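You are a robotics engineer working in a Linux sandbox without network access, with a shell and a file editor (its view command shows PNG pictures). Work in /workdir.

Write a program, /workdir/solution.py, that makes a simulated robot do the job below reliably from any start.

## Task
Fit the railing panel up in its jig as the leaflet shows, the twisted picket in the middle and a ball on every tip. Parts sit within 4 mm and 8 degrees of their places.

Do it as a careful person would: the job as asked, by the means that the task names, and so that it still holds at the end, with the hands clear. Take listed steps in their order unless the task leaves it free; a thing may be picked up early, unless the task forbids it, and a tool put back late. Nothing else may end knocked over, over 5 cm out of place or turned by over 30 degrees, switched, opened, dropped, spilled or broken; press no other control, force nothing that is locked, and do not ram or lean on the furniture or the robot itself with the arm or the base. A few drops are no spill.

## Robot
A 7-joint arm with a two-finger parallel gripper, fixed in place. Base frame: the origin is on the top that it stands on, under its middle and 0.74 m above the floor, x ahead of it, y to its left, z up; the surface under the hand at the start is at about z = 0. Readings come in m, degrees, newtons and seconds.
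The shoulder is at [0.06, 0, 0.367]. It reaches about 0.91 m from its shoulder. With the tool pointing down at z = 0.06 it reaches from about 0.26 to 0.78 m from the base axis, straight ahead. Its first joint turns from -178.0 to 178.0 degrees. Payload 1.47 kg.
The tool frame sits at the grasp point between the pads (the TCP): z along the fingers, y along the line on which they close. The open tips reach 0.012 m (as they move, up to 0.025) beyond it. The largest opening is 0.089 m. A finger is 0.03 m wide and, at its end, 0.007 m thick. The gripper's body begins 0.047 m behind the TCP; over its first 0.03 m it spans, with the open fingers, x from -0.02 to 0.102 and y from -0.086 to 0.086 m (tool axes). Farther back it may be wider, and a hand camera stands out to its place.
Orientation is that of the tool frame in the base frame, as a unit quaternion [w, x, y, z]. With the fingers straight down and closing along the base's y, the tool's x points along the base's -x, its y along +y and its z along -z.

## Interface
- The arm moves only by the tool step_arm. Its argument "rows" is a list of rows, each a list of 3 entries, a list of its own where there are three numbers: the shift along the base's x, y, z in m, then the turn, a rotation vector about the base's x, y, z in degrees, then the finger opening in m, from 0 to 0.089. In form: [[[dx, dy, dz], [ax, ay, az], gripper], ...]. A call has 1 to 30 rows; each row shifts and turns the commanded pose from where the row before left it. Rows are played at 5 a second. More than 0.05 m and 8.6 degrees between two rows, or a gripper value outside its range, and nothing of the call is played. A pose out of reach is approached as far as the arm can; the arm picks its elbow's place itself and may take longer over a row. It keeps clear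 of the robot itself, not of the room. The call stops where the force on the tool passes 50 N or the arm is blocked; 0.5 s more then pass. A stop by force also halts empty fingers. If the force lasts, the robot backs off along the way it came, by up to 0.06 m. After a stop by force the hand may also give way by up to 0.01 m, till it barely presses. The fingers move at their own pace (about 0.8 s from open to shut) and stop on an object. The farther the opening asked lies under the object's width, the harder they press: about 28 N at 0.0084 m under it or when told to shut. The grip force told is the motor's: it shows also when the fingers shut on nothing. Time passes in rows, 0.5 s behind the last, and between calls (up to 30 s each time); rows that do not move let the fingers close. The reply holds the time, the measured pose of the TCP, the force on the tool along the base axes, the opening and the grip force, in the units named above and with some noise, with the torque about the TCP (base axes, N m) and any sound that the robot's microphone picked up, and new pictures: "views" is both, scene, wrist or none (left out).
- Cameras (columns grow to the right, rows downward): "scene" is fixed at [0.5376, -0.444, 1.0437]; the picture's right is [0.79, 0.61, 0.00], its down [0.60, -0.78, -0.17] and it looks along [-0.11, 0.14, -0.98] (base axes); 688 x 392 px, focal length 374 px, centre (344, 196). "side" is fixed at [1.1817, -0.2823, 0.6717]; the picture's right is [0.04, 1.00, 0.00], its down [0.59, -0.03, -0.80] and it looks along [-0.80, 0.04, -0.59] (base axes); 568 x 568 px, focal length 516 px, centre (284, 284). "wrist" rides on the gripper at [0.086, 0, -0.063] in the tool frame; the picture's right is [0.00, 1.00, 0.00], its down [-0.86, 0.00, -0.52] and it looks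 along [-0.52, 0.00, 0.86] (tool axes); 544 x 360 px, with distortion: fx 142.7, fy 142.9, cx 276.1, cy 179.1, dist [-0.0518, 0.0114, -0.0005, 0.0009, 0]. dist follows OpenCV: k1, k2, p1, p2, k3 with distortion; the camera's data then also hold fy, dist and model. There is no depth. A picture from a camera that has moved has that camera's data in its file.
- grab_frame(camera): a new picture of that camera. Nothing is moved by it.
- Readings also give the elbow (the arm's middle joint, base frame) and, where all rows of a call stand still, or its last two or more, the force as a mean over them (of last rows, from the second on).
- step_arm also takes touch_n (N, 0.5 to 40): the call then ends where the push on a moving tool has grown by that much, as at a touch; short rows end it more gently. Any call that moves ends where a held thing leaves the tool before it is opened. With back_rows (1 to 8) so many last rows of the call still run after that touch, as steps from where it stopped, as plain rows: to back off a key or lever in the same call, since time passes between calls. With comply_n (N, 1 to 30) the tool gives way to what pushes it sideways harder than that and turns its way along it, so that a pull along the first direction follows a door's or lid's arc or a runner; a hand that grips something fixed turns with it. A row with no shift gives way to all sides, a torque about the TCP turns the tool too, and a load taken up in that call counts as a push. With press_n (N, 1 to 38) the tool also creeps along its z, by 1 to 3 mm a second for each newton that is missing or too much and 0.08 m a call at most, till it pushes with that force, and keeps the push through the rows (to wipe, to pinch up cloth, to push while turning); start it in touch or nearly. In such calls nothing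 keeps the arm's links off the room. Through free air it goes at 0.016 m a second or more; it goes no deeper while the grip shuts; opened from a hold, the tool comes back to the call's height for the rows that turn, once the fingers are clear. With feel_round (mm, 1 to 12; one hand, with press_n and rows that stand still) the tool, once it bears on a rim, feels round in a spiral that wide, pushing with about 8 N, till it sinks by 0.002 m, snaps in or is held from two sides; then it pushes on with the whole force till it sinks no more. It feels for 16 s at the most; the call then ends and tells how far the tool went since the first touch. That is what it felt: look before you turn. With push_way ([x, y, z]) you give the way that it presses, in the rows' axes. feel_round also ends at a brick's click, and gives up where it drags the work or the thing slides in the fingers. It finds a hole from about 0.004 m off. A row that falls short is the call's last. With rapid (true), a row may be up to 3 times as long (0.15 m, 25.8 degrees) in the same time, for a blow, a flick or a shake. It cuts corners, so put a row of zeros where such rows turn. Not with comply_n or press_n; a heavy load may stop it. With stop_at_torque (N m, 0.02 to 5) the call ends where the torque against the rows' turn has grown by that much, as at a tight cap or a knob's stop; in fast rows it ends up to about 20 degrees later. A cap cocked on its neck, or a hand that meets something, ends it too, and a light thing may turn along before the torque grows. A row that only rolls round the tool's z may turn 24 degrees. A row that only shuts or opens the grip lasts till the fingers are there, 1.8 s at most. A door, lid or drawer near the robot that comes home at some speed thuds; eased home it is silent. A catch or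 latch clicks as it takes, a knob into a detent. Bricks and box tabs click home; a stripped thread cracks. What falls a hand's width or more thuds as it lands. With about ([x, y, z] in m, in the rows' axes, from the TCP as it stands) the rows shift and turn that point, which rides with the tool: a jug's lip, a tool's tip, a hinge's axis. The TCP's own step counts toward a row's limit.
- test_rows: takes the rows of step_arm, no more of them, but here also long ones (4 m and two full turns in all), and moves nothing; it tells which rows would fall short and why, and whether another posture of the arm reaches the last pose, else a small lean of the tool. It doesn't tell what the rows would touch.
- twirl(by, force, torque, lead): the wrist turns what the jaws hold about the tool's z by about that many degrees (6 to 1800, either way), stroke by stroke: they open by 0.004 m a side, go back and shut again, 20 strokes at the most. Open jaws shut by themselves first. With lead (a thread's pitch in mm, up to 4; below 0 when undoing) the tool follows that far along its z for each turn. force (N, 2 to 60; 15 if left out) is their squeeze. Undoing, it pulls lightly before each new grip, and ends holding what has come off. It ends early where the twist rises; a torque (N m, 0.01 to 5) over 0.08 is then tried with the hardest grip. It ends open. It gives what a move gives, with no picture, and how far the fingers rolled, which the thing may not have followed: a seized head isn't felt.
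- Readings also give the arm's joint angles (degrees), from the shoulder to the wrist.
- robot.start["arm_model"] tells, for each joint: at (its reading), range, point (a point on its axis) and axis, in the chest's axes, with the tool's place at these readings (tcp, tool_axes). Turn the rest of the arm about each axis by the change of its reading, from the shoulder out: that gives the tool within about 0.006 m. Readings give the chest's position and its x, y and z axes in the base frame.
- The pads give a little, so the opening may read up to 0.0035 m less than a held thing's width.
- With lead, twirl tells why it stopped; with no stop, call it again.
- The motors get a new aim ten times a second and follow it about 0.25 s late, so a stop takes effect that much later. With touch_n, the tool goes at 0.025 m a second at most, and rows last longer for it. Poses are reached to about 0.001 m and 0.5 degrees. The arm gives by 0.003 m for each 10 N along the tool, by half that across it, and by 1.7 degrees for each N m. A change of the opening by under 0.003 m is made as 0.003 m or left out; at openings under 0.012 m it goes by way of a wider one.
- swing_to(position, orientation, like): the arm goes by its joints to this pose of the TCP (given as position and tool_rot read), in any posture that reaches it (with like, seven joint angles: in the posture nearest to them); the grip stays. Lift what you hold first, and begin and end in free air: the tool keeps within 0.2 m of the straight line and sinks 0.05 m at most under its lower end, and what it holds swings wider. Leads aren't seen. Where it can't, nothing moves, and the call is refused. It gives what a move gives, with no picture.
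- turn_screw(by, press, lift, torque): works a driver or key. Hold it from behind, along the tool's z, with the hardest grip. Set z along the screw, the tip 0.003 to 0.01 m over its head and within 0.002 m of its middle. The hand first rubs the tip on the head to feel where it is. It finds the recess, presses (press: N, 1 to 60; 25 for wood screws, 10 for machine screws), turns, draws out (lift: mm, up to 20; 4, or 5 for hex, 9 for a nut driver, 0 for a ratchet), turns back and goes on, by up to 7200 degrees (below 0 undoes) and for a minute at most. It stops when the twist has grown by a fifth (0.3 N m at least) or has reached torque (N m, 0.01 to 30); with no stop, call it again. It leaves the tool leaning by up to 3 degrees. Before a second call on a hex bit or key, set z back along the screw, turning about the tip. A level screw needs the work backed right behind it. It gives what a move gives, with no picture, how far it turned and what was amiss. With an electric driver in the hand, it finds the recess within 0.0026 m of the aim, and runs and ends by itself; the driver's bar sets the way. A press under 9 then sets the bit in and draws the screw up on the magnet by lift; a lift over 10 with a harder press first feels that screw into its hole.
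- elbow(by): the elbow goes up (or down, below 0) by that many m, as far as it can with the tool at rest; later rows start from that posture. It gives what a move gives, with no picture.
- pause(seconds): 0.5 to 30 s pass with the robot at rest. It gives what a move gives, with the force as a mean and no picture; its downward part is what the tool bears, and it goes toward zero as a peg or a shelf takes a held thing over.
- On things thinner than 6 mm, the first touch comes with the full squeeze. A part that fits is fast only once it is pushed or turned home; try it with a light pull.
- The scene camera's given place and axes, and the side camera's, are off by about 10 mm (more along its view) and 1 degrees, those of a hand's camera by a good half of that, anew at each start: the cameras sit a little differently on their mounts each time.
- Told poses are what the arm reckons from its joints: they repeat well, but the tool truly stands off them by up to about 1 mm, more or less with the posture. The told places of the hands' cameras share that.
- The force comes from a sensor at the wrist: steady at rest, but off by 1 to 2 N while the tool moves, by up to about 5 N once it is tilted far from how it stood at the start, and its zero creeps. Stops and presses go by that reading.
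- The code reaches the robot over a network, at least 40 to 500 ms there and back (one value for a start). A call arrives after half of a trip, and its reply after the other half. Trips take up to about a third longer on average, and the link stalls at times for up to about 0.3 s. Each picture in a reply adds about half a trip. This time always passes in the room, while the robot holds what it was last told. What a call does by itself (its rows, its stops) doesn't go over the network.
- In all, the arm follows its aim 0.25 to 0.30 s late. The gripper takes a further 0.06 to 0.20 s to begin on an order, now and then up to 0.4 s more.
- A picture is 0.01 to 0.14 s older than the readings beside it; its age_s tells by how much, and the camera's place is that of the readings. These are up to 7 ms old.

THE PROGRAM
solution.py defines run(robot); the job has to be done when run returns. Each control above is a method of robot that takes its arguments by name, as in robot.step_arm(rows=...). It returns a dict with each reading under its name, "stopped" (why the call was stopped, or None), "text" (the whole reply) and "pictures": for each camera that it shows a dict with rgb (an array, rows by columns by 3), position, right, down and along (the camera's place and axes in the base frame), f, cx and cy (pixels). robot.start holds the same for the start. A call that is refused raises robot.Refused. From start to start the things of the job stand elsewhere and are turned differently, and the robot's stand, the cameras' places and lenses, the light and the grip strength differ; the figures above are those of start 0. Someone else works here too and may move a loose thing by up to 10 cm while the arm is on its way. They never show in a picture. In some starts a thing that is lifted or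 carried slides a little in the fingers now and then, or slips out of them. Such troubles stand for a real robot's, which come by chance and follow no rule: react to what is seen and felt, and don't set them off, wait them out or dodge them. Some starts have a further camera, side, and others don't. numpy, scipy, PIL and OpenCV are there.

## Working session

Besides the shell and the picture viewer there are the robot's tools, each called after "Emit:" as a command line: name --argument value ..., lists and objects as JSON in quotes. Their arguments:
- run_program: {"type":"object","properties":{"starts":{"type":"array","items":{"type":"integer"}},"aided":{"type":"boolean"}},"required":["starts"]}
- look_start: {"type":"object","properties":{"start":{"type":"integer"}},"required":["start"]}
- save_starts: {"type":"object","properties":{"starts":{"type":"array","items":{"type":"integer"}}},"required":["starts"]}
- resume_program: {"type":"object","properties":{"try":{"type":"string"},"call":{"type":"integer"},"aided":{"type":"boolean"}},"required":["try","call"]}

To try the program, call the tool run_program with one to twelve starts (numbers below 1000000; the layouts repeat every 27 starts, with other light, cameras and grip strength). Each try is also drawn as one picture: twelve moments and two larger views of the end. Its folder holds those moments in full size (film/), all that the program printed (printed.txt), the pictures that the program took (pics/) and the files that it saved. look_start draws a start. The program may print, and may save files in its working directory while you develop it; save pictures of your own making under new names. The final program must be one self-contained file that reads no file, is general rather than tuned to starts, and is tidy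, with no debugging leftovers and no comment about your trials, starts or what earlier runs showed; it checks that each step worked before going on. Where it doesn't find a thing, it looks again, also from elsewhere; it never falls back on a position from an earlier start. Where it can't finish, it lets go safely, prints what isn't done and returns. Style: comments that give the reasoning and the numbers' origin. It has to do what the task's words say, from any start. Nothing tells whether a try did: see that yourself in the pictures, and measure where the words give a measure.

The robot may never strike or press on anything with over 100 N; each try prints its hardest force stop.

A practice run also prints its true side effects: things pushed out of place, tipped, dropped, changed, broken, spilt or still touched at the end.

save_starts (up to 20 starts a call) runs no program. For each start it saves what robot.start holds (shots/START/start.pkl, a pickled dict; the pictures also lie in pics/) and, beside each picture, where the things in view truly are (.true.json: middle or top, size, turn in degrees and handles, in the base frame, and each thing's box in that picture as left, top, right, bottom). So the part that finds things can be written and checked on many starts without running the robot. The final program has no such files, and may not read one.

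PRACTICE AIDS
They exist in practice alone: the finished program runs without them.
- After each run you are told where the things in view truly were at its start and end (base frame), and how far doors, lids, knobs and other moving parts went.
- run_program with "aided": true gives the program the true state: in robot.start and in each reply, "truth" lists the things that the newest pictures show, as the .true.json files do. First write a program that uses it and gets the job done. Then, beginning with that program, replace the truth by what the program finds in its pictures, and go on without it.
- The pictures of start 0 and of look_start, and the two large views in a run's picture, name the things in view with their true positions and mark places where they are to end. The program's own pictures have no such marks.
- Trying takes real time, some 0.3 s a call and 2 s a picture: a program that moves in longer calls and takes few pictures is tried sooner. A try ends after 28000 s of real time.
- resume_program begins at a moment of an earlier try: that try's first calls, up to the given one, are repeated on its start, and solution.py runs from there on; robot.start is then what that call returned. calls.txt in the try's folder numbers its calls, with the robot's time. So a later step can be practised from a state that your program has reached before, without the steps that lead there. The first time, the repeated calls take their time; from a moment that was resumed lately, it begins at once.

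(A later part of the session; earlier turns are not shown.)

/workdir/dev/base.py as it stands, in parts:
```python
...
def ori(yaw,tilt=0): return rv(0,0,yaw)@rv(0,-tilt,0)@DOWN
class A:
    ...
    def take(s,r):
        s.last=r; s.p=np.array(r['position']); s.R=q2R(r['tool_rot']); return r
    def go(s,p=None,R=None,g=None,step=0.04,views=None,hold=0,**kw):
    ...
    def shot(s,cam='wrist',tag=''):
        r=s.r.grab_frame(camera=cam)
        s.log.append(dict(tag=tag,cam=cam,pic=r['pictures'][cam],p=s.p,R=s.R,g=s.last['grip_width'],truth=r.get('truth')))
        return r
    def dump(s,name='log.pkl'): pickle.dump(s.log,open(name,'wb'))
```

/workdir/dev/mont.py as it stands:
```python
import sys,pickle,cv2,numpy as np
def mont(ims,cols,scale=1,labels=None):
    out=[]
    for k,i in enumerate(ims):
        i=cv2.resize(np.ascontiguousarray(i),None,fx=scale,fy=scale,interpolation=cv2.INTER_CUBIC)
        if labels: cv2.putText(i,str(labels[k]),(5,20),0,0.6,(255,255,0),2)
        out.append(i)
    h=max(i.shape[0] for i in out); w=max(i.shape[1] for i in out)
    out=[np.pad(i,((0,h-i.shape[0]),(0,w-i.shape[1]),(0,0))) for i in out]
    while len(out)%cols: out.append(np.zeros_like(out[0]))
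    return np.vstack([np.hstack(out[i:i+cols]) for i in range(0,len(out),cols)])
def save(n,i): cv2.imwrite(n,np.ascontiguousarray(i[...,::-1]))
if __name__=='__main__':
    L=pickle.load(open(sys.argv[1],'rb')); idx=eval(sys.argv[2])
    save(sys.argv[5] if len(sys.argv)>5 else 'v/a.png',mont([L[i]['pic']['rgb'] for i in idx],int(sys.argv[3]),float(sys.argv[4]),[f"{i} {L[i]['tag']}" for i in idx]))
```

View /workdir/v/a.png

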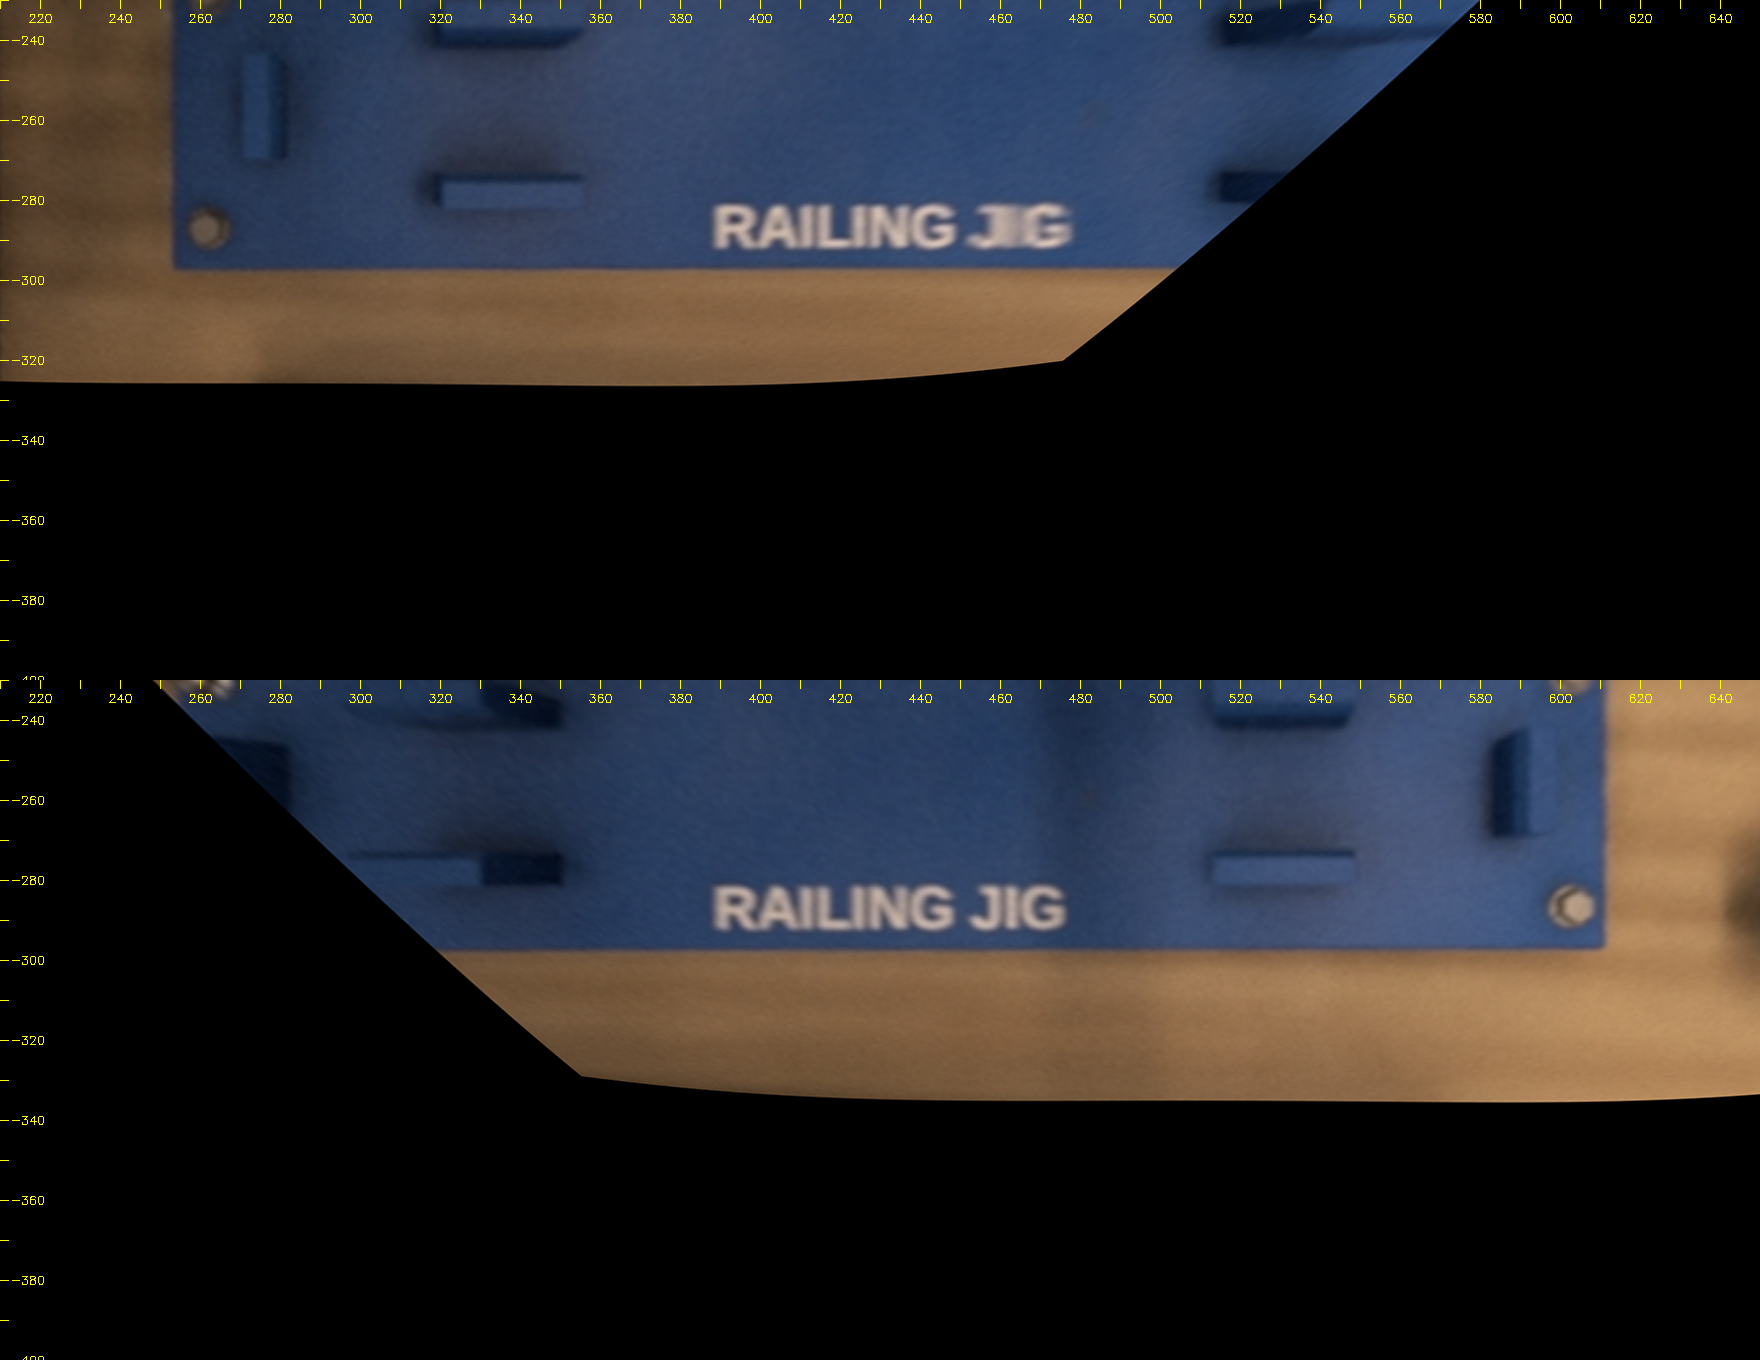

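```bash
cd /workdir; cat > dev/eng.py <<'E'
import numpy as np, cv2, pickle, sys
sys.path.insert(0,'/workdir/dev')
from scipy.spatial.transform import Rotation as Rot
from scipy.optimize import least_squares
from scipy.ndimage import gaussian_filter1d
from mont import *
np.set_printoptions(suppress=True,linewidth=170,precision=3)
M=np.array([[0,-.85568,-.5175],[1,0,0],[0,-.5175,.85568]])
MP=np.array([0.086,0,-0.063])
def rv(w): return Rot.from_rotvec(w).as_matrix()
class V:
    def __init__(s,l,off):
        p=l['pic']; s.pic=p; s.rgb=p['rgb']; s.img=cv2.GaussianBlur(p['rgb'].astype(np.float32),(0,0),0.6)
        Rc=Rot.from_matrix(np.array([p['right'],p['down'],p['along']]).T).as_matrix(); s.R=Rc@M.T
        s.p=p['position']-s.R@MP-off; s.g=l['g']; s.tag=l['tag']
    def cam(s,h,d=np.zeros(6)):
        R=rv(d[3:])@s.R
        return s.p+d[:3]+R@(MP+h[:3]), R@M@rv(h[3:6])
    def proj(s,P,h,d=np.zeros(6)):
        c,R=s.cam(h,d); q=(P-c)@R; z=np.maximum(q[:,2],1e-3); x=q[:,0]/z; y=q[:,1]/z
        k1,k2,p1,p2,k3=s.pic['dist']; 
        e=h[6:] if len(h)>6 else np.zeros(5)
        r2=x*x+y*y; k=1+(k1+e[3])*r2+(k2+e[4])*r2*r2
        x,y=x*k+2*p1*x*y+p2*(r2+2*x*x), y*k+p1*(r2+2*y*y)+2*p2*x*y
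        return np.c_[(s.pic['f']+e[0])*x+s.pic['cx']+e[1],(s.pic['fy']+e[0])*y+s.pic['cy']+e[2]]
def load(f):
    L=[l for l in pickle.load(open(f,'rb')) if l['cam']=='wrist']
    off=np.median([V(l,0).p-l['p'] for l in L],0)
    return [V(l,off) for l in L]
# prim: (kind,R,c,half)
def samples(pr,cam,step):
    kind,R,c,h=pr; e=(cam-c)@R; U=[];T=[];S=[]
    if kind in('box','hole'):
        for a in range(3):
            b,d=(a+1)%3,(a+2)%3
            for sb in(-1,1):
                for sd in(-1,1):
                    if kind=='hole' and not((b==2 and sb==1) or (d==2 and sd==1)): continue
                    fb,fd=sb*e[b]>h[b],sd*e[d]>h[d]
                    if kind=='box' and not(fb or fd): continue
                    n=max(1,int(2*h[a]/step)); m=max(0.2,1-0.002/h[a])
                    u=np.zeros((n,3)); u[:,a]=((np.arange(n)+.5)/n*2-1)*m; u[:,b]=sb; u[:,d]=sd
                    U.append(u); T.append(np.tile(np.eye(3)[a],(n,1))); S.append(np.full(n,2 if kind=='hole' else int(fb!=fd)))
    elif kind=='ball':
        d=np.linalg.norm(e); n=e/d; a=np.cross(n,[0.1,0.2,1]); a/=np.linalg.norm(a); b=np.cross(n,a); k=h[0]/d
        t=np.linspace(0,2*np.pi,48,endpoint=False)[:,None]
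        U.append(n*k+np.sqrt(1-k*k)*(a*np.cos(t)+b*np.sin(t))); T.append(b*np.cos(t)-a*np.sin(t)); S.append(np.ones(48))
    elif kind=='cyl':
        d=np.hypot(*e[:2]); a0=np.arctan2(e[1],e[0]); da=np.arccos(min(1,h[0]/d))
        t=np.linspace(0,2*np.pi,40,endpoint=False); front=np.cos(t-a0)*d>h[0]
        for s in(-1,1):
            cap=s*e[2]>h[2]; m=front|cap
            U.append(np.c_[np.cos(t),np.sin(t),s+0*t][m]); T.append(np.c_[-np.sin(t),np.cos(t),0*t][m]); S.append((front!=cap)[m])
            if d>h[0]:
                n=max(1,int(2*h[2]/step)); z=((np.arange(n)+.5)/n*2-1)*.8
                U.append(np.c_[np.cos(a0+s*da)+0*z,np.sin(a0+s*da)+0*z,z]); T.append(np.tile([0,0,1.],(n,1))); S.append(np.ones(n))
    return np.vstack(U),np.vstack(T),np.concatenate(S)
def pts(pr,U): return pr[2]+(U*pr[3])@pr[1].T
def hidden(P,cam,prs,grow=-1e-4):
    out=np.zeros(len(P),bool)
    for kind,R,c,h in prs:
        if kind=='hole': continue
        h=np.maximum(np.array(h)+grow,1e-5); o=(cam-c)@R/h; d=(P-cam)@R/h; lo=np.zeros(len(P)); hi=np.ones(len(P))
        rd={'box':0,'cyl':2,'ball':3}[kind]
        if rd:
            A=(d[:,:rd]**2).sum(1); B=d[:,:rd]@o[:rd]; D=B*B-A*(o[:rd]@o[:rd]-1); s=np.sqrt(np.maximum(D,0))
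            lo=np.maximum(lo,(-B-s)/A); hi=np.minimum(hi,(-B+s)/A)
        for a in range(rd,3):
            dd=d[:,a]+1e-12; t1=(-1-o[a])/dd; t2=(1-o[a])/dd
            lo=np.maximum(lo,np.minimum(t1,t2)); hi=np.minimum(hi,np.maximum(t1,t2))
        out|=lo<hi
    return out
def hand(v):
    I=np.eye(3); g=v.g/2
    return [('box',v.R,v.p+v.R@np.array(c),np.array(h)) for c,h in [((0,s*(g+0.006),-0.005),(0.02,0.012,0.034)) for s in(-1,1)]]
def measure(img,uv,n,r):
    o=np.arange(-r-2,r+2.01,0.25); t=np.c_[-n[:,1],n[:,0]]; pr=0
    for k in(-1,0,1):
        q=(uv[:,None]+o[None,:,None]*n[:,None]+k*t[:,None]).astype(np.float32)
        pr=pr+cv2.remap(img,q[...,0],q[...,1],cv2.INTER_CUBIC)/3
    g=np.linalg.norm(gaussian_filter1d(pr,2,axis=1,order=1),axis=2)*4
    pk=np.zeros_like(g,bool); pk[:,1:-1]=(g[:,1:-1]>=g[:,:-2])&(g[:,1:-1]>g[:,2:]); pk&=np.abs(o)<=r
    sc=g*pk*np.exp(-0.5*(o/r)**2*2); i=np.clip(sc.argmax(1),1,len(o)-2); j=np.arange(len(i))
    a,b,c=g[j,i-1],g[j,i],g[j,i+1]
    return o[i]+0.25*np.clip(0.5*(a-c)/np.minimum(a-2*b+c,-1e-9),-1,1), b*(sc[j,i]>0)
def collect(v,prs,h,d,r,step=0.004,only=None,lim=1.15,occ=(),hnd=True):
    cam,Rc=v.cam(h,d); out=[]
    for k,pr in enumerate(prs):
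        if only is not None and k not in only: continue
        U,T,S=samples(pr,cam,step); P=pts(pr,U); q=(P-cam)@Rc
        uv=v.proj(P,h,d); ok=(q[:,2]>0.02)&(np.abs(q[:,0])<lim*q[:,2])&(uv[:,1]>8)&(uv[:,1]<(275 if hnd else 300))&(np.abs(q[:,1])<1.3*q[:,2])
        ok&=~hidden(P,cam,prs)&~hidden(P,cam,list(occ)+(hand(v) if hnd else []),0)
        if ok.sum()==0: continue
        U,T,S,P,uv=U[ok],T[ok],S[ok],P[ok],uv[ok]
        t=v.proj(P+1e-4*T@pr[1].T,h,d)-uv; t/=np.linalg.norm(t,axis=1)[:,None]; n=np.c_[-t[:,1],t[:,0]]
        n*=np.sign(((uv-v.proj(pr[2][None],h,d))*n).sum(1)+1e-9)[:,None]
        o,g=measure(v.img,uv,n,r); ok=g>2.0
        out.append((k,U[ok],(uv+o[:,None]*n)[ok],n[ok],np.minimum(g[ok]/12,1),S[ok]))
    return out
def overlay(v,prs,h,d,obs,sc=4,box=None):
    im=cv2.resize(v.rgb,None,fx=sc,fy=sc,interpolation=cv2.INTER_CUBIC); allp=[]
    for k,U,m,n,w,S in obs:
        if not len(U): continue
        uv=v.proj(pts(prs[k],U),h,d); allp.append(uv)
        for a,b in zip(uv,m):
            cv2.circle(im,tuple(((a+.5)*sc-.5).round().astype(int)),1,(0,255,0),-1)
            cv2.circle(im,tuple(((b+.5)*sc-.5).round().astype(int)),0,(255,0,0),-1)
    if box: im=im[box[1]*sc:box[3]*sc,box[0]*sc:box[2]*sc]
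    return im
E
cat > dev/ba1.py <<'E'
from eng import *
Vs=load('/workdir/runs/006_start0/log.pkl'); Vs=Vs[:16]+Vs[22:23]
P0=dict(jx=432,jy=-256,jz=0,jyaw=0,L=360,W=80,T=5,lx=98,ll=32,li=16,lt=6,lh=14,ex=151,el=24,tx=419,ty=-363,tyaw=-4,tl=300,tw=30,th=20,pitch=65,hole=14,bias=0)
names=list(P0); sig=dict(bias=0.3)
def model(x):
    p=dict(zip(names,x)); m=1e-3; J=rv([0,0,np.radians(p['jyaw'])]); jc=np.array([p['jx'],p['jy'],p['jz']])*m
    def B(R,o,c,h,k='box'): return (k,R,o+R@np.array(c)*m,np.array(h)*m)
    pr=[B(J,jc,[0,0,p['T']/2],[p['L']/2,p['W']/2,p['T']/2])]
    for a in(-1,1):
        for b in(-1,1): pr.append(B(J,jc,[a*p['lx'],b*(p['li']+p['lt']/2),p['T']+p['lh']/2],[p['ll']/2,p['lt']/2,p['lh']/2]))
        pr.append(B(J,jc,[a*(p['ex']+p['lt']/2),0,p['T']+p['lh']/2],[p['lt']/2,p['el']/2,p['lh']/2]))
    R=rv([0,0,np.radians(p['tyaw'])]); o=np.array([p['tx'],p['ty'],p['jz']])*m
    pr.append(B(R,o,[0,0,p['th']/2],[p['tl']/2,p['tw']/2,p['th']/2]))
    for i in range(-2,3): pr.append(B(R,o,[i*p['pitch'],0,p['th']-1],[p['hole']/2,p['hole']/2,1],'hole'))
    return pr
x=np.array([P0[n] for n in names],float); h=np.zeros(11); D=np.zeros((len(Vs),6)); nx=len(x)
hs=np.r_[[1e-3]*3,[np.pi/180]*3,1,1,1,.01,.01]; ds=np.r_[[1e-3]*3,[np.pi/180]*3]
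for it,r in enumerate([9,7,5,4,3,2,2,1.5,1.5]):
    pr=model(x); obs=[collect(v,pr,h,d,r,only=[0,7] if it<3 else None) for v,d in zip(Vs,D)]
    x0=x.copy(); fr=it>=4
    def res(z):
        xx=z[:nx]; hh=z[nx:nx+11]*hs; DD=z[nx+11:].reshape(-1,6)*ds if fr else D; pr=model(xx); out=[]
        for v,d,ob in zip(Vs,DD,obs):
            P=np.vstack([pts(pr[o[0]],o[1]) for o in ob]); m,n,w,S=[np.concatenate([o[i] for o in ob]) for i in(2,3,4,5)]
            out.append((((v.proj(P,hh,d)-m)*n).sum(1)+xx[-1]*((S==1)*1.-(S==2)))*w)
        res.n=[np.median(np.abs(o)) for o in out]
        return np.concatenate(out+[(xx-x0)*(0.05 if it>=2 else 0.5),z[nx:nx+6]*0.03,z[nx+6:nx+11]*(0.1 if fr else 100)]+([(z[nx+11:].reshape(-1,6)*[1,1,1,5,5,5]).ravel()*.5] if fr else []))
    z=np.r_[x,h/hs,(D/ds).ravel() if fr else []]
    s=least_squares(res,z,loss='soft_l1',f_scale=r/8,max_nfev=12); z=s.x; x=z[:nx]; h=z[nx:nx+11]*hs
    if fr: D=z[nx+11:].reshape(-1,6)*ds
    res(z); print(r,np.round(np.mean(res.n),3),h/hs)
print({n:round(float(a),2) for n,a in zip(names,x)}); print(np.round(D/ds,2))
pickle.dump((x,h,D),open('/workdir/dev/ba1.pkl','wb'))
pr=model(x); save('/workdir/v/a.png',mont([overlay(Vs[i],pr,h,D[i],obs[i],3,(100,0,440,260)) for i in(1,7,12,6)],2))
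E
cd dev; time python3 ba1.py
```

```text
9 0.683 [ 4.429  0.486 -0.903  0.451  0.119  0.14  -0.045 -0.009  0.01   0.023  0.008]
7 0.266 [ 5.698  0.757 -1.183  0.356  0.068  0.153  0.003 -0.008 -0.001  0.003 -0.001]
5 0.206 [ 5.838  0.672 -2.713  0.347  0.081  0.177  0.004 -0.007 -0.001  0.002 -0.003]
4 0.234 [ 5.834  0.693 -2.388  0.336  0.076  0.17   0.003 -0.008 -0.002  0.001 -0.001]
3 0.157 [ 5.64   0.585 -2.545  0.618  0.048  0.126 -0.554 -0.373 -0.624 -0.026 -0.014]
2 0.143 [ 5.391  0.585 -2.079  0.719  0.055  0.098 -1.088 -0.38  -0.928 -0.014 -0.021]
2 0.149 [ 5.236  0.529 -1.915  0.768  0.051  0.101 -1.287 -0.455 -0.997 -0.001 -0.025]
1.5 0.144 [ 5.212  0.505 -1.594  0.774  0.042  0.104 -1.359 -0.527 -1.035  0.031 -0.031]
1.5 0.143 [ 5.2    0.496 -1.589  0.774  0.042  0.111 -1.374 -0.533 -1.032  0.037 -0.032]
{'jx': 429.78, 'jy': -264.37, 'jz': 0.4, 'jyaw': 0.03, 'L': 360.84, 'W': 80.07, 'T': 6.17, 'lx': 98.26, 'll': 32.25, 'li': 17.0, 'lt': 6.16, 'lh': 16.38, 'ex': 152.01, 'el': 24.07, 'tx': 418.5, 'ty': -363.22, 'tyaw': -3.68, 'tl': 301.0, 'tw': 30.42, 'th': 19.0, 'pitch': 65.28, 'hole': 11.6, 'bias': -0.07}
[[ 0.5   1.72 -0.37 -0.7  -0.03 -0.05]
 [-0.72 -0.74  0.23 -0.01 -0.04 -0.03]
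 [-0.12  0.28  0.22 -0.62  0.03 -0.01]
 [ 0.39 -0.2  -0.19 -0.1  -0.13  0.  ]
 [ 0.11  0.98 -0.84 -0.06  0.07 -0.  ]
 [-0.73  0.05 -0.68 -0.37  0.01  0.05]
 [ 0.16  0.26 -0.25 -0.41  0.04  0.02]
 [-0.01 -0.51  0.13  0.11  0.02  0.01]
 [-0.1   1.59 -0.09 -0.56  0.32  0.04]
 [-0.15 -0.44 -0.06  0.06  0.22  0.01]
 [ 0.35  0.24  0.52 -0.47  0.16  0.01]
 [ 0.36 -0.27  0.05 -0.03  0.22  0.  ]
 [-0.26 -0.62  0.37 -0.34  0.11  0.03]
 [ 0.1  -0.34  0.19 -0.27 -0.02  0.01]
 [-0.56  0.4   0.08 -0.32 -0.04 -0.04]
 [ 0.24  0.21  0.36 -0.27 -0.04  0.  ]
 [-0.09 -0.82 -0.18 -0.02 -0.05 -0.13]]
real	0m19.974s
user	0m27.039s
sys	0m0.452s
```

View /workdir/v/a.png

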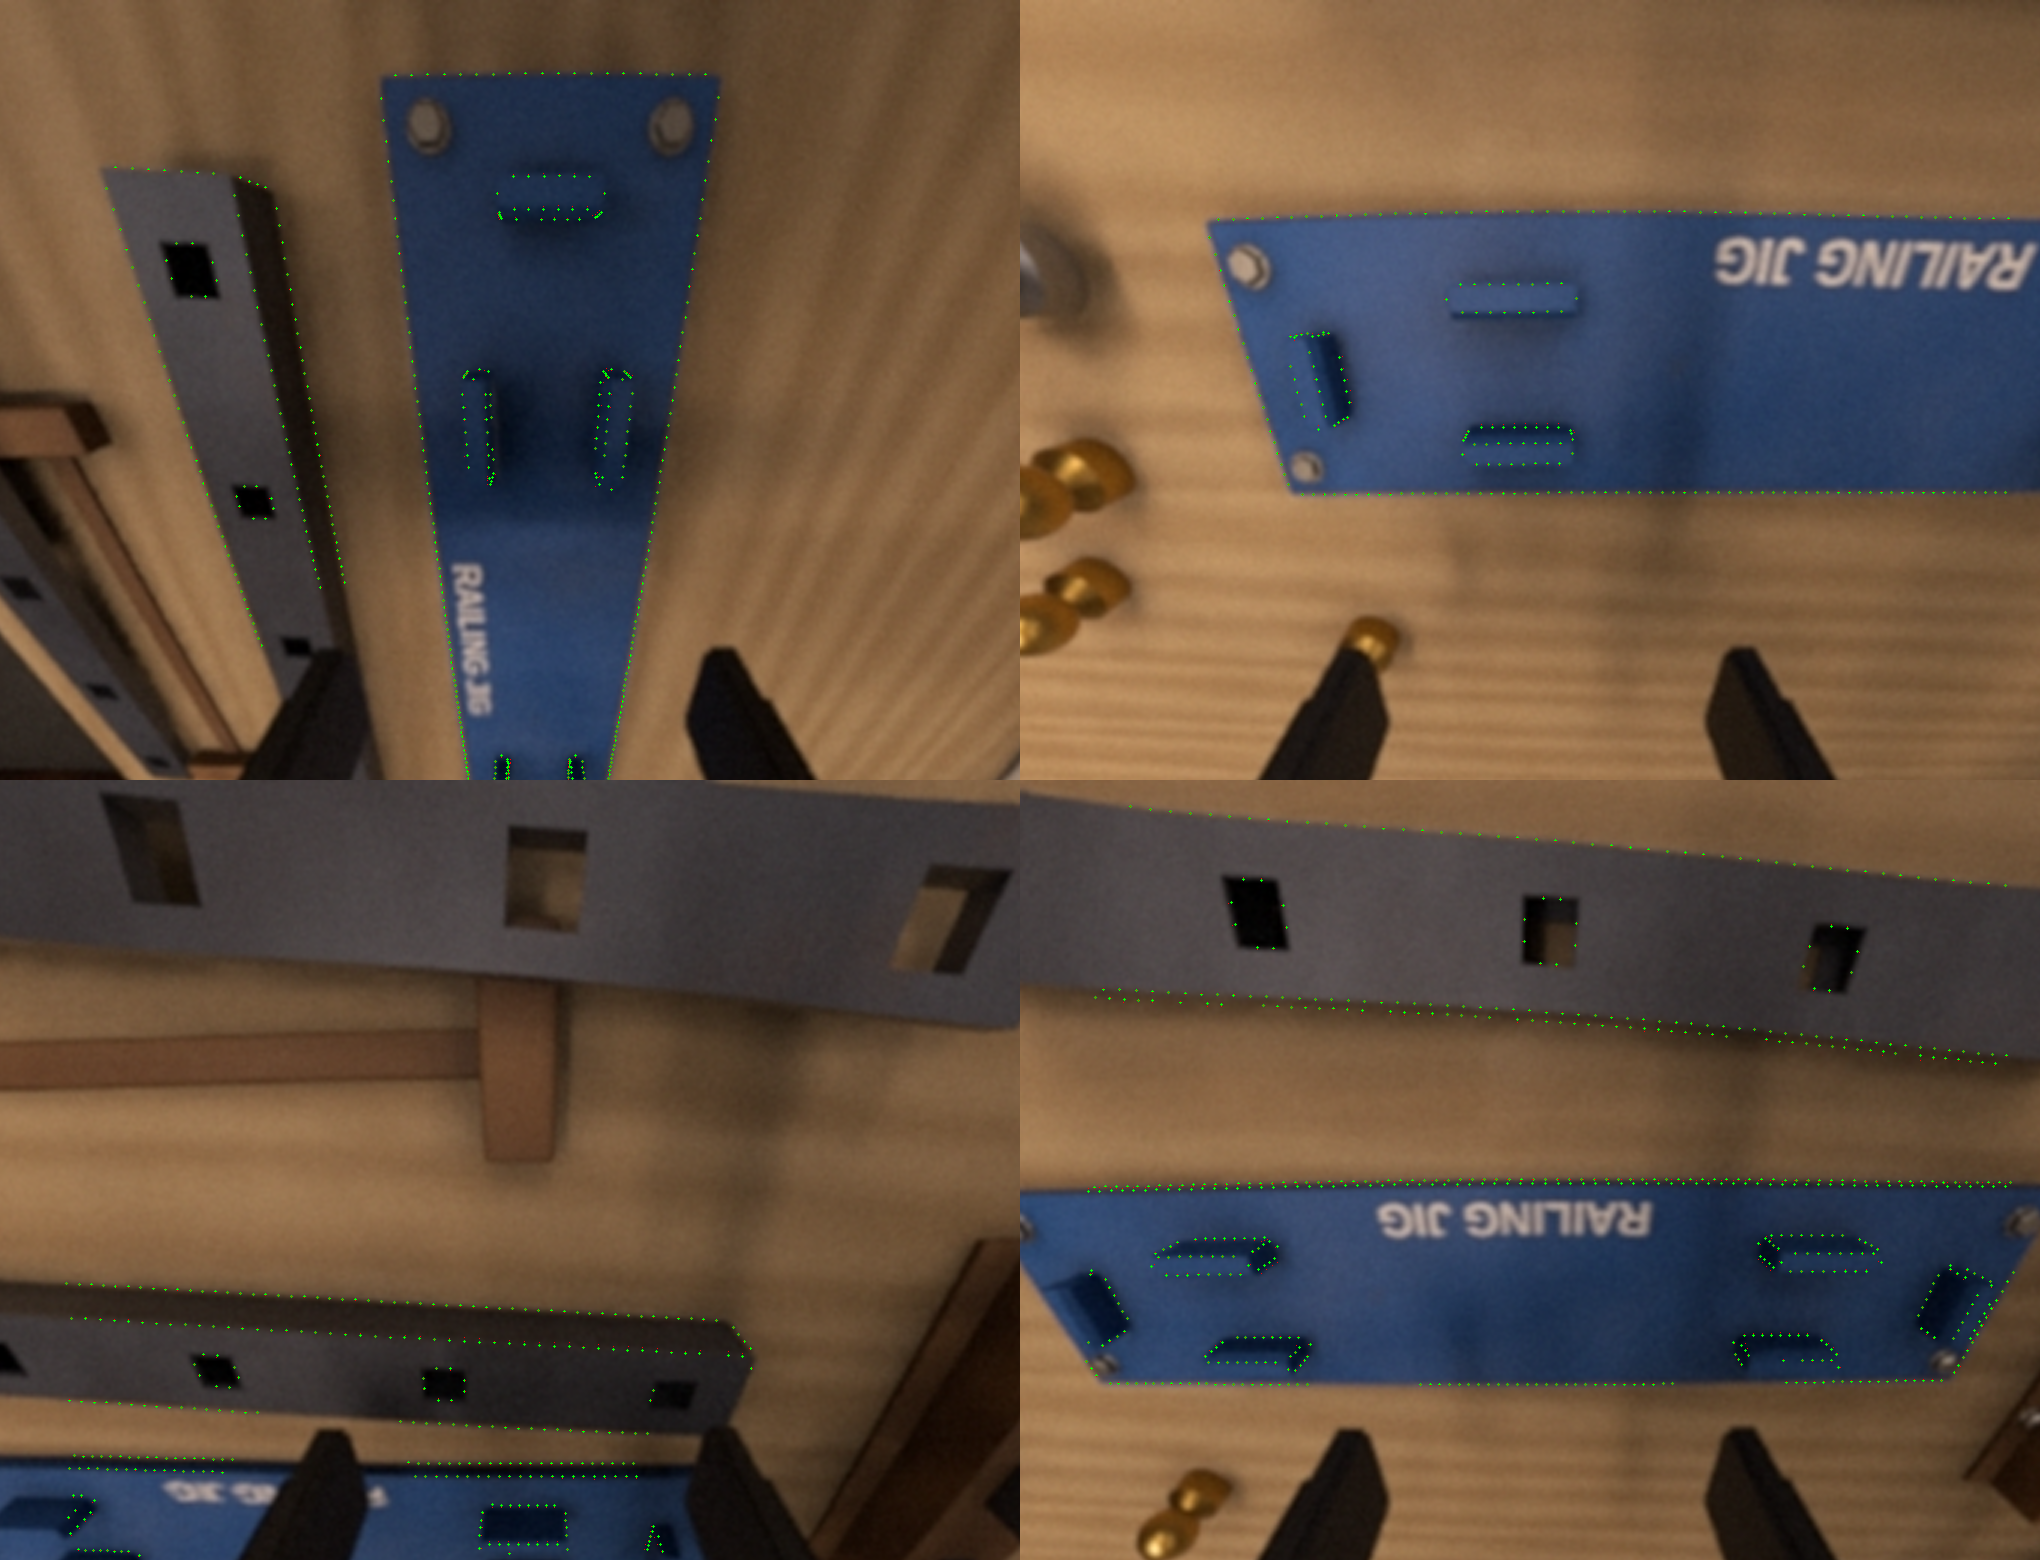

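```bash
cd /workdir/dev; cat > ba2.py <<'E'
from eng import *
import sys
intr=float(sys.argv[1])
Vs=load('/workdir/runs/006_start0/log.pkl'); Vs=Vs[:16]+Vs[22:23]
P0=dict(jx=429.8,jy=-264.3,jz=0,jyaw=0,L=360,W=80,T=6,lx=98,ll=32,li=17,lt=6,lh=16,ex=152,el=24,tx=418.6,ty=-363.2,tyaw=-3.7,tl=300,tw=30,th=20,pitch=65,p2=130,hole=12,hole2=12,bias=0)
names=list(P0)
def model(x):
    p=dict(zip(names,x)); m=1e-3; J=rv([0,0,np.radians(p['jyaw'])]); jc=np.array([p['jx'],p['jy'],p['jz']])*m
    def B(R,o,c,h,k='box'): return (k,R,o+R@np.array(c)*m,np.array(h)*m)
    pr=[B(J,jc,[0,0,p['T']/2],[p['L']/2,p['W']/2,p['T']/2])]
    for a in(-1,1):
        for b in(-1,1): pr.append(B(J,jc,[a*p['lx'],b*(p['li']+p['lt']/2),p['T']+p['lh']/2],[p['ll']/2,p['lt']/2,p['lh']/2]))
        pr.append(B(J,jc,[a*(p['ex']+p['lt']/2),0,p['T']+p['lh']/2],[p['lt']/2,p['el']/2,p['lh']/2]))
    R=rv([0,0,np.radians(p['tyaw'])]); o=np.array([p['tx'],p['ty'],p['jz']])*m
    pr.append(B(R,o,[0,0,p['th']/2],[p['tl']/2,p['tw']/2,p['th']/2]))
    for i in range(-2,3):
        s=p['hole2' if abs(i)==2 else 'hole']
        pr.append(B(R,o,[np.sign(i)*p['p2' if abs(i)==2 else 'pitch'],0,p['th']-1],[s/2,s/2,1],'hole'))
    return pr
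x=np.array([P0[n] for n in names],float); h=np.zeros(11); D=np.zeros((len(Vs),6)); nx=len(x)
hs=np.r_[[1e-3]*3,[np.pi/180]*3,1,1,1,.01,.01]; ds=np.r_[[1e-3]*3,[np.pi/180]*3]
h[:6]=np.array([5.8,.7,-2.4,.34,.08,.17])*hs[:6]
def filt(v,pr,ob,d):
    out=[]
    for k,U,m,n,w,S in ob:
        ok=np.ones(len(U),bool)
        if k in(0,7):
            # drop edges whose partner (top/bottom) lies within 4 px, and all bottom edges
            a=v.proj(pts(pr[k],U),h,d); b=v.proj(pts(pr[k],U*[1,1,-1]),h,d); dist=np.abs(((a-b)*n).sum(1))
            ok=(U[:,2]>-0.99)&((S==1)|(dist>4))
        out.append((k,U[ok],m[ok],n[ok],w[ok],S[ok]))
    return out
for it,r in enumerate([3,2,2,1.5,1.5]):
    pr=model(x); obs=[filt(v,pr,collect(v,pr,h,d,r,step=0.003,lim=1.0),d) for v,d in zip(Vs,D)]
    x0=x.copy(); fr=True
    def res(z):
        xx=z[:nx]; hh=z[nx:nx+11]*hs; DD=z[nx+11:].reshape(-1,6)*ds if fr else D; pr=model(xx); out=[]
        for v,d,ob in zip(Vs,DD,obs):
            P=np.vstack([pts(pr[o[0]],o[1]) for o in ob]); m,n,w,S=[np.concatenate([o[i] for o in ob]) for i in(2,3,4,5)]
            out.append((((v.proj(P,hh,d)-m)*n).sum(1)+xx[-1]*((S==1)*1.-(S==2)))*w)
        res.n=[np.median(np.abs(o)) for o in out]
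        o=np.concatenate(out); o=np.sign(o)*np.sqrt(2*0.2*(np.sqrt(o*o+0.04)-0.2))
        return np.concatenate([o,(xx-x0)*0.05,z[nx:nx+6]*0.03,z[nx+6:nx+11]*intr]+[(z[nx+11:].reshape(-1,6)*[1,1,1,10,10,10]).ravel()*2])
    z=np.r_[x,h/hs,(D/ds).ravel()]
    s=least_squares(res,z,max_nfev=8); z=s.x; x=z[:nx]; h=z[nx:nx+11]*hs
    D=z[nx+11:].reshape(-1,6)*ds
    res(z)
print(r,np.round(np.mean(res.n),3),h/hs)
print({n:round(float(a),2) for n,a in zip(names,x)}); print((D/ds).std(0),(D/ds).mean(0))
pickle.dump((x,h,D),open('/workdir/dev/ba2.pkl','wb'))
pr=model(x); 
E
python3 ba2.py 0.1; python3 ba2.py 100
```

```text
1.5 0.137 [ 5.738  0.485 -2.092  0.475  0.012  0.136 -0.72  -0.484 -0.65   0.152 -0.051]
{'jx': 430.11, 'jy': -263.95, 'jz': 0.07, 'jyaw': -0.0, 'L': 359.39, 'W': 79.55, 'T': 7.11, 'lx': 98.17, 'll': 31.94, 'li': 17.21, 'lt': 5.97, 'lh': 15.43, 'ex': 151.99, 'el': 23.98, 'tx': 418.65, 'ty': -362.7, 'tyaw': -3.75, 'tl': 299.89, 'tw': 30.29, 'th': 19.44, 'pitch': 65.14, 'p2': 130.11, 'hole': 11.74, 'hole2': 11.47, 'bias': 0.01}
[0.122 0.122 0.124 0.006 0.008 0.006] [ 0.    -0.    -0.    -0.001  0.004  0.   ]
1.5 0.14 [ 5.918  0.826 -2.374  0.298  0.073  0.116 -0.    -0.001 -0.    -0.    -0.001]
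{'jx': 430.09, 'jy': -263.98, 'jz': 0.13, 'jyaw': -0.02, 'L': 359.21, 'W': 79.57, 'T': 6.61, 'lx': 98.11, 'll': 31.92, 'li': 17.17, 'lt': 6.04, 'lh': 15.46, 'ex': 151.84, 'el': 23.94, 'tx': 418.66, 'ty': -362.66, 'tyaw': -3.75, 'tl': 299.71, 'tw': 30.3, 'th': 19.04, 'pitch': 65.09, 'p2': 130.01, 'hole': 11.64, 'hole2': 11.36, 'bias': -0.04}
[0.122 0.154 0.193 0.005 0.01  0.015] [ 0.    -0.     0.    -0.002  0.005  0.   ]
```

```bash
cd /workdir; cat dev/base.py > solution.py; cat >> solution.py <<'E'
def run(robot):
    a=A(robot)
    a.go([0.43,-0.264,0.3]); a.go([0.43,-0.264,0.2],hold=3)
    p0=a.p.copy()
    def t(rows,tag,**k):
        r=a.take(robot.step_arm(rows=[[list(d),[0,0,0],0.089] for d in rows],**k)); print(tag,np.round((a.p-p0)*1000,1),end='; ')
    Z=[0,0,0]
    for i in range(6): t([[0.0002,0,0]],'+.2')
    print()
    for i in range(4): t([[0.0004,0,0]],'+.4')
    print()
    for i in range(4): t([[0.0006,0,0]],'+.6')
    print()
    for i in range(4): t([[-0.0006,0,0]],'-.6')
    print()
    for i in range(4): t([[0,0.0006,0]],'y+.6')
    print()
    for i in range(3): t([[0,-0.0001,0]]*10,'y-.1x10')
    print()
    for i in range(4): t([[0,0,0.005],[0,0,-0.005]],'ud')
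    print()
    for i in range(6): t([[0.0002,0,0.005],[0,0,-0.005]],'ud+.2')
    print()
    for i in range(6): t([[0,0.0002,0.005],[0,0,-0.005]],'udy+.2')
    print()
    for i in range(6): t([[0,0,-0.002]],'z-2')
    print()
    for i in range(4): t([[0,0,-0.002]]*3,'z-6t',touch_n=3)
    print()
    t([[0,0,0.04]],'z+40')
    for i in range(4): t([Z]*3,'0')
    print()
    t([[0,0,-0.04]],'z-40')
    for i in range(4): t([Z]*3,'0')
E
```

```text
(no output)
```

Emit:
run_program --starts '[0]'

```text
start 0: the program ran to its end; ended at 77 s after 63 calls; force stops 0; side effects: none; picture: runs/007_start0/film.png
truly, at the start (base frame, m): punched tube rail middle [0.419, -0.363, 0.01], turned -4.0 degrees; punched flat rail middle [0.392, -0.468, 0.013], turned -5.0 degrees; end post middle [0.17, -0.374, 0.098], turned 0.0 degrees; end post middle [0.17, -0.324, 0.098], turned 0.0 degrees; plain picket middle [0.17, -0.274, 0.094], turned 0.0 degrees; twisted picket middle [0.17, -0.224, 0.094], turned 0.0 degrees; plain picket middle [0.17, -0.174, 0.094], turned 0.0 degrees; cast picket shoe middle [0.667, -0.453, 0.012], turned -28.0 degrees; cast picket shoe middle [0.735, -0.341, 0.012], turned -26.0 degrees; large ball finial middle [0.668, -0.294, 0.026], turned 10.0 degrees; small ball finial middle [0.598, -0.151, 0.02], turned 35.0 degrees; small ball finial middle [0.684, -0.232, 0.02], turned 11.0 degrees; small ball finial middle [0.711, -0.182, 0.02], turned 14.0 degrees; large ball finial middle [0.605, -0.421, 0.026], turned 6.0 degrees
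truly, at the end (base frame, m): punched tube rail middle [0.419, -0.363, 0.01], turned -4.0 degrees; punched flat rail middle [0.392, -0.468, 0.013], turned -5.0 degrees; end post middle [0.17, -0.374, 0.098], turned 0.0 degrees; end post middle [0.17, -0.324, 0.098], turned 0.0 degrees; plain picket middle [0.17, -0.274, 0.094], turned 0.0 degrees; twisted picket middle [0.17, -0.224, 0.094], turned 0.0 degrees; plain picket middle [0.17, -0.174, 0.094], turned 0.0 degrees; cast picket shoe middle [0.667, -0.453, 0.012], turned -28.0 degrees; cast picket shoe middle [0.735, -0.341, 0.012], turned -26.0 degrees; large ball finial middle [0.668, -0.294, 0.026], turned 10.0 degrees; small ball finial middle [0.598, -0.151, 0.02], turned 35.0 degrees; small ball finial middle [0.684, -0.232, 0.02], turned 11.0 degrees; small ball finial middle [0.711, -0.182, 0.02], turned 14.0 degrees; large ball finial middle [0.605, -0.421, 0.026], turned 6.0 degrees; leaflet middle [0.54, 0.12, 0.133], turned 7.0 degrees
+.2 [ 0.5 -0.9  0. ]; +.2 [ 0.5 -0.8 -0.1]; +.2 [ 0.5 -0.8  0. ]; +.2 [ 0.5 -0.8  0. ]; +.2 [ 1.3 -0.2 -0.1]; +.2 [ 1.3 -0.2 -0.1]; 
+.4 [ 1.9 -0.7 -0.1]; +.4 [ 1.9 -0.8 -0.1]; +.4 [ 2.8 -0.2 -0.2]; +.4 [ 2.8 -0.3 -0.2]; 
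+.6 [ 3.2 -1.1 -0.2]; +.6 [ 4.1 -0.5 -0.3]; +.6 [ 4.1 -0.5 -0.2]; +.6 [ 5.3 -0.6 -0.4]; 
-.6 [ 5.4 -0.7 -0.3]; -.6 [ 4.  -0.6 -0.3]; -.6 [ 4.  -0.5 -0.3]; -.6 [ 2.7 -0.5 -0.2]; 
y+.6 [ 2.7 -0.4 -0.3]; y+.6 [ 3.3  0.1 -0.3]; y+.6 [ 2.8  0.9 -0.4]; y+.6 [ 2.8  0.9 -0.5]; 
y-.1x10 [ 2.8  0.9 -0.5]; y-.1x10 [ 3.4  0.3 -0.6]; y-.1x10 [ 3.1 -1.2 -0.6]; 
ud [ 3.2 -1.2 -0.3]; ud [ 3.2 -1.2  0.2]; ud [ 3.1 -1.1  0.1]; ud [ 3.1 -1.2  0.1]; 
ud+.2 [ 3.1 -1.4  0.1]; ud+.2 [ 3.  -1.4 -0.2]; ud+.2 [ 3.7 -0.7  0.1]; ud+.2 [ 4.  -1.1 -0.3]; ud+.2 [ 4.1 -1.2 -0.2]; ud+.2 [ 4.2 -1.4  0.3]; 
udy+.2 [ 3.8 -1.1  0.3]; udy+.2 [ 4.  -1.3  0.1]; udy+.2 [ 3.9 -1.1  0.1]; udy+.2 [ 4.3 -0.1  0.1]; udy+.2 [ 4.2 -1.  -0.1]; udy+.2 [ 4.1 -0.1  0.2]; 
z-2 [ 4.1  0.1 -2.1]; z-2 [ 4.   0.1 -4.1]; z-2 [ 4.3  0.  -6.4]; z-2 [ 4.   0.  -8.3]; z-2 [  4.2   0.1 -10.4]; z-2 [  4.1   0.  -12.2]; 
z-6t [  4.3  -0.3 -18.2]; z-6t [  3.6   0.2 -24. ]; z-6t [  3.4   0.1 -30.7]; z-6t [  3.5   0.  -35.6]; 
z+40 [4.1 0.7 4. ]; 0 [4.2 0.5 3.7]; 0 [4.2 0.5 3.8]; 0 [4.2 0.5 3.8]; 0 [4.2 0.5 3.8]; 
z-40 [  3.9   0.5 -35.6]; 0 [  4.1   0.3 -36. ]; 0 [  4.1   0.3 -36. ]; 0 [  4.1   0.3 -36. ]; 0 [  4.1   0.3 -36. ];
```

```bash
cd /workdir; cat dev/base.py > solution.py; cat >> solution.py <<'E'
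def run(robot):
    a=A(robot)
    def camat(c,R,tag):
        p=np.array(c)-R@np.array([0.086,0,-0.063])
        r=a.go(p,R,hold=2); return a.shot(tag=tag)
    def tcp(p,R,tag):
        r=a.go(p,R,hold=2); return a.shot(tag=tag)
    a.go([0.26,-0.40,0.36])
    tcp([0.17,-0.374,0.215],ori(0),'post'); tcp([0.17,-0.374,0.17],ori(0),'post');tcp([0.17,-0.374,0.215],ori(0),'post')
    tcp([0.17,-0.274,0.215],ori(0),'pick'); tcp([0.17,-0.224,0.215],ori(0),'tw'); tcp([0.17,-0.174,0.215],ori(0),'pick')
    tcp([0.21,-0.30,0.215],ori(0),'above')
    a.go([0.2,-0.3,0.3]); a.go(R=ori(90)); a.go(R=ori(180))
    camat([0.27,-0.30,0.285],ori(180),'rack')
    a.go([0.30,-0.3,0.26]);tcp([0.27,-0.30,0.12],ori(180,30),'rackside')
    a.go([0.35,-0.3,0.26],ori(180))
    tcp([0.598,-0.151,0.12],ori(180),'small');tcp([0.598,-0.151,0.06],ori(180),'small');tcp([0.598,-0.151,0.03],ori(180),'small');tcp([0.598,-0.151,0.12],ori(180),'small')
    tcp([0.605,-0.421,0.12],ori(150),'large');tcp([0.605,-0.421,0.07],ori(150),'large');tcp([0.605,-0.421,0.12],ori(150),'large')
    tcp([0.667,-0.453,0.09],ori(150,-30),'shoe');tcp([0.667,-0.453,0.04],ori(150,-30),'shoe');tcp([0.667,-0.453,0.09],ori(150,-30),'shoe')
    a.go([0.6,-0.35,0.15],ori(90)); a.go(R=ori(-10,25))
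    tcp([0.735,-0.341,0.09],ori(-10,25),'shoe'); tcp([0.735,-0.341,0.06],ori(-10,25),'shoe')
    a.go([0.6,-0.35,0.15],ori(0)); tcp([0.605,-0.421,0.10],ori(0),'large');tcp([0.605,-0.421,0.045],ori(0),'large');tcp([0.605,-0.421,0.10],ori(0),'large')
    tcp([0.598,-0.151,0.10],ori(0),'small');tcp([0.598,-0.151,0.03],ori(0),'small');tcp([0.598,-0.151,0.10],ori(0),'small')
    a.dump()
E
```

```text
(no output)
```

Emit:
run_program --starts '[0]'

```text
start 0: the program ran to its end; ended at 79 s after 63 calls; force stops 1, the hardest at 50 N; side effects: none; picture: runs/008_start0/film.png
truly, at the start (base frame, m): punched tube rail middle [0.419, -0.363, 0.01], turned -4.0 degrees; punched flat rail middle [0.392, -0.468, 0.013], turned -5.0 degrees; end post middle [0.17, -0.374, 0.098], turned 0.0 degrees; end post middle [0.17, -0.324, 0.098], turned 0.0 degrees; plain picket middle [0.17, -0.274, 0.094], turned 0.0 degrees; twisted picket middle [0.17, -0.224, 0.094], turned 0.0 degrees; plain picket middle [0.17, -0.174, 0.094], turned 0.0 degrees; cast picket shoe middle [0.667, -0.453, 0.012], turned -28.0 degrees; cast picket shoe middle [0.735, -0.341, 0.012], turned -26.0 degrees; large ball finial middle [0.668, -0.294, 0.026], turned 10.0 degrees; small ball finial middle [0.598, -0.151, 0.02], turned 35.0 degrees; small ball finial middle [0.684, -0.232, 0.02], turned 11.0 degrees; small ball finial middle [0.711, -0.182, 0.02], turned 14.0 degrees; large ball finial middle [0.605, -0.421, 0.026], turned 6.0 degrees
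truly, at the end (base frame, m): punched tube rail middle [0.419, -0.363, 0.01], turned -4.0 degrees; punched flat rail middle [0.392, -0.468, 0.013], turned -5.0 degrees; end post middle [0.17, -0.374, 0.098], turned 0.0 degrees; end post middle [0.17, -0.324, 0.098], turned 0.0 degrees; plain picket middle [0.17, -0.274, 0.094], turned 0.0 degrees; twisted picket middle [0.17, -0.224, 0.094], turned 0.0 degrees; plain picket middle [0.17, -0.174, 0.094], turned 0.0 degrees; cast picket shoe middle [0.667, -0.453, 0.012], turned -28.0 degrees; cast picket shoe middle [0.735, -0.341, 0.012], turned -26.0 degrees; large ball finial middle [0.668, -0.294, 0.026], turned 10.0 degrees; small ball finial middle [0.598, -0.151, 0.02], turned 35.0 degrees; small ball finial middle [0.684, -0.232, 0.02], turned 11.0 degrees; small ball finial middle [0.711, -0.182, 0.02], turned 14.0 degrees; large ball finial middle [0.605, -0.421, 0.026], turned 6.0 degrees; leaflet middle [0.54, 0.12, 0.133], turned 7.0 degrees
STOP stopped in row 4: the force on the tool passed its limit at 50 N (the readings are from after the stop); the commanded pose is now the measured one
```

```bash
cd /workdir; python3 -c "
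import sys; sys.path.insert(0,'dev')
from vis0 import *
L=pickle.load(open('runs/008_start0/log.pkl','rb'))
ids=(0,1,4,6,8,10,11,14,17,20,22,25)
save('v/a.png',mont([L[i]['pic']['rgb'][90:290,170:380] for i in ids],4,2.4,ids))
"
```

```text
(no output)
```

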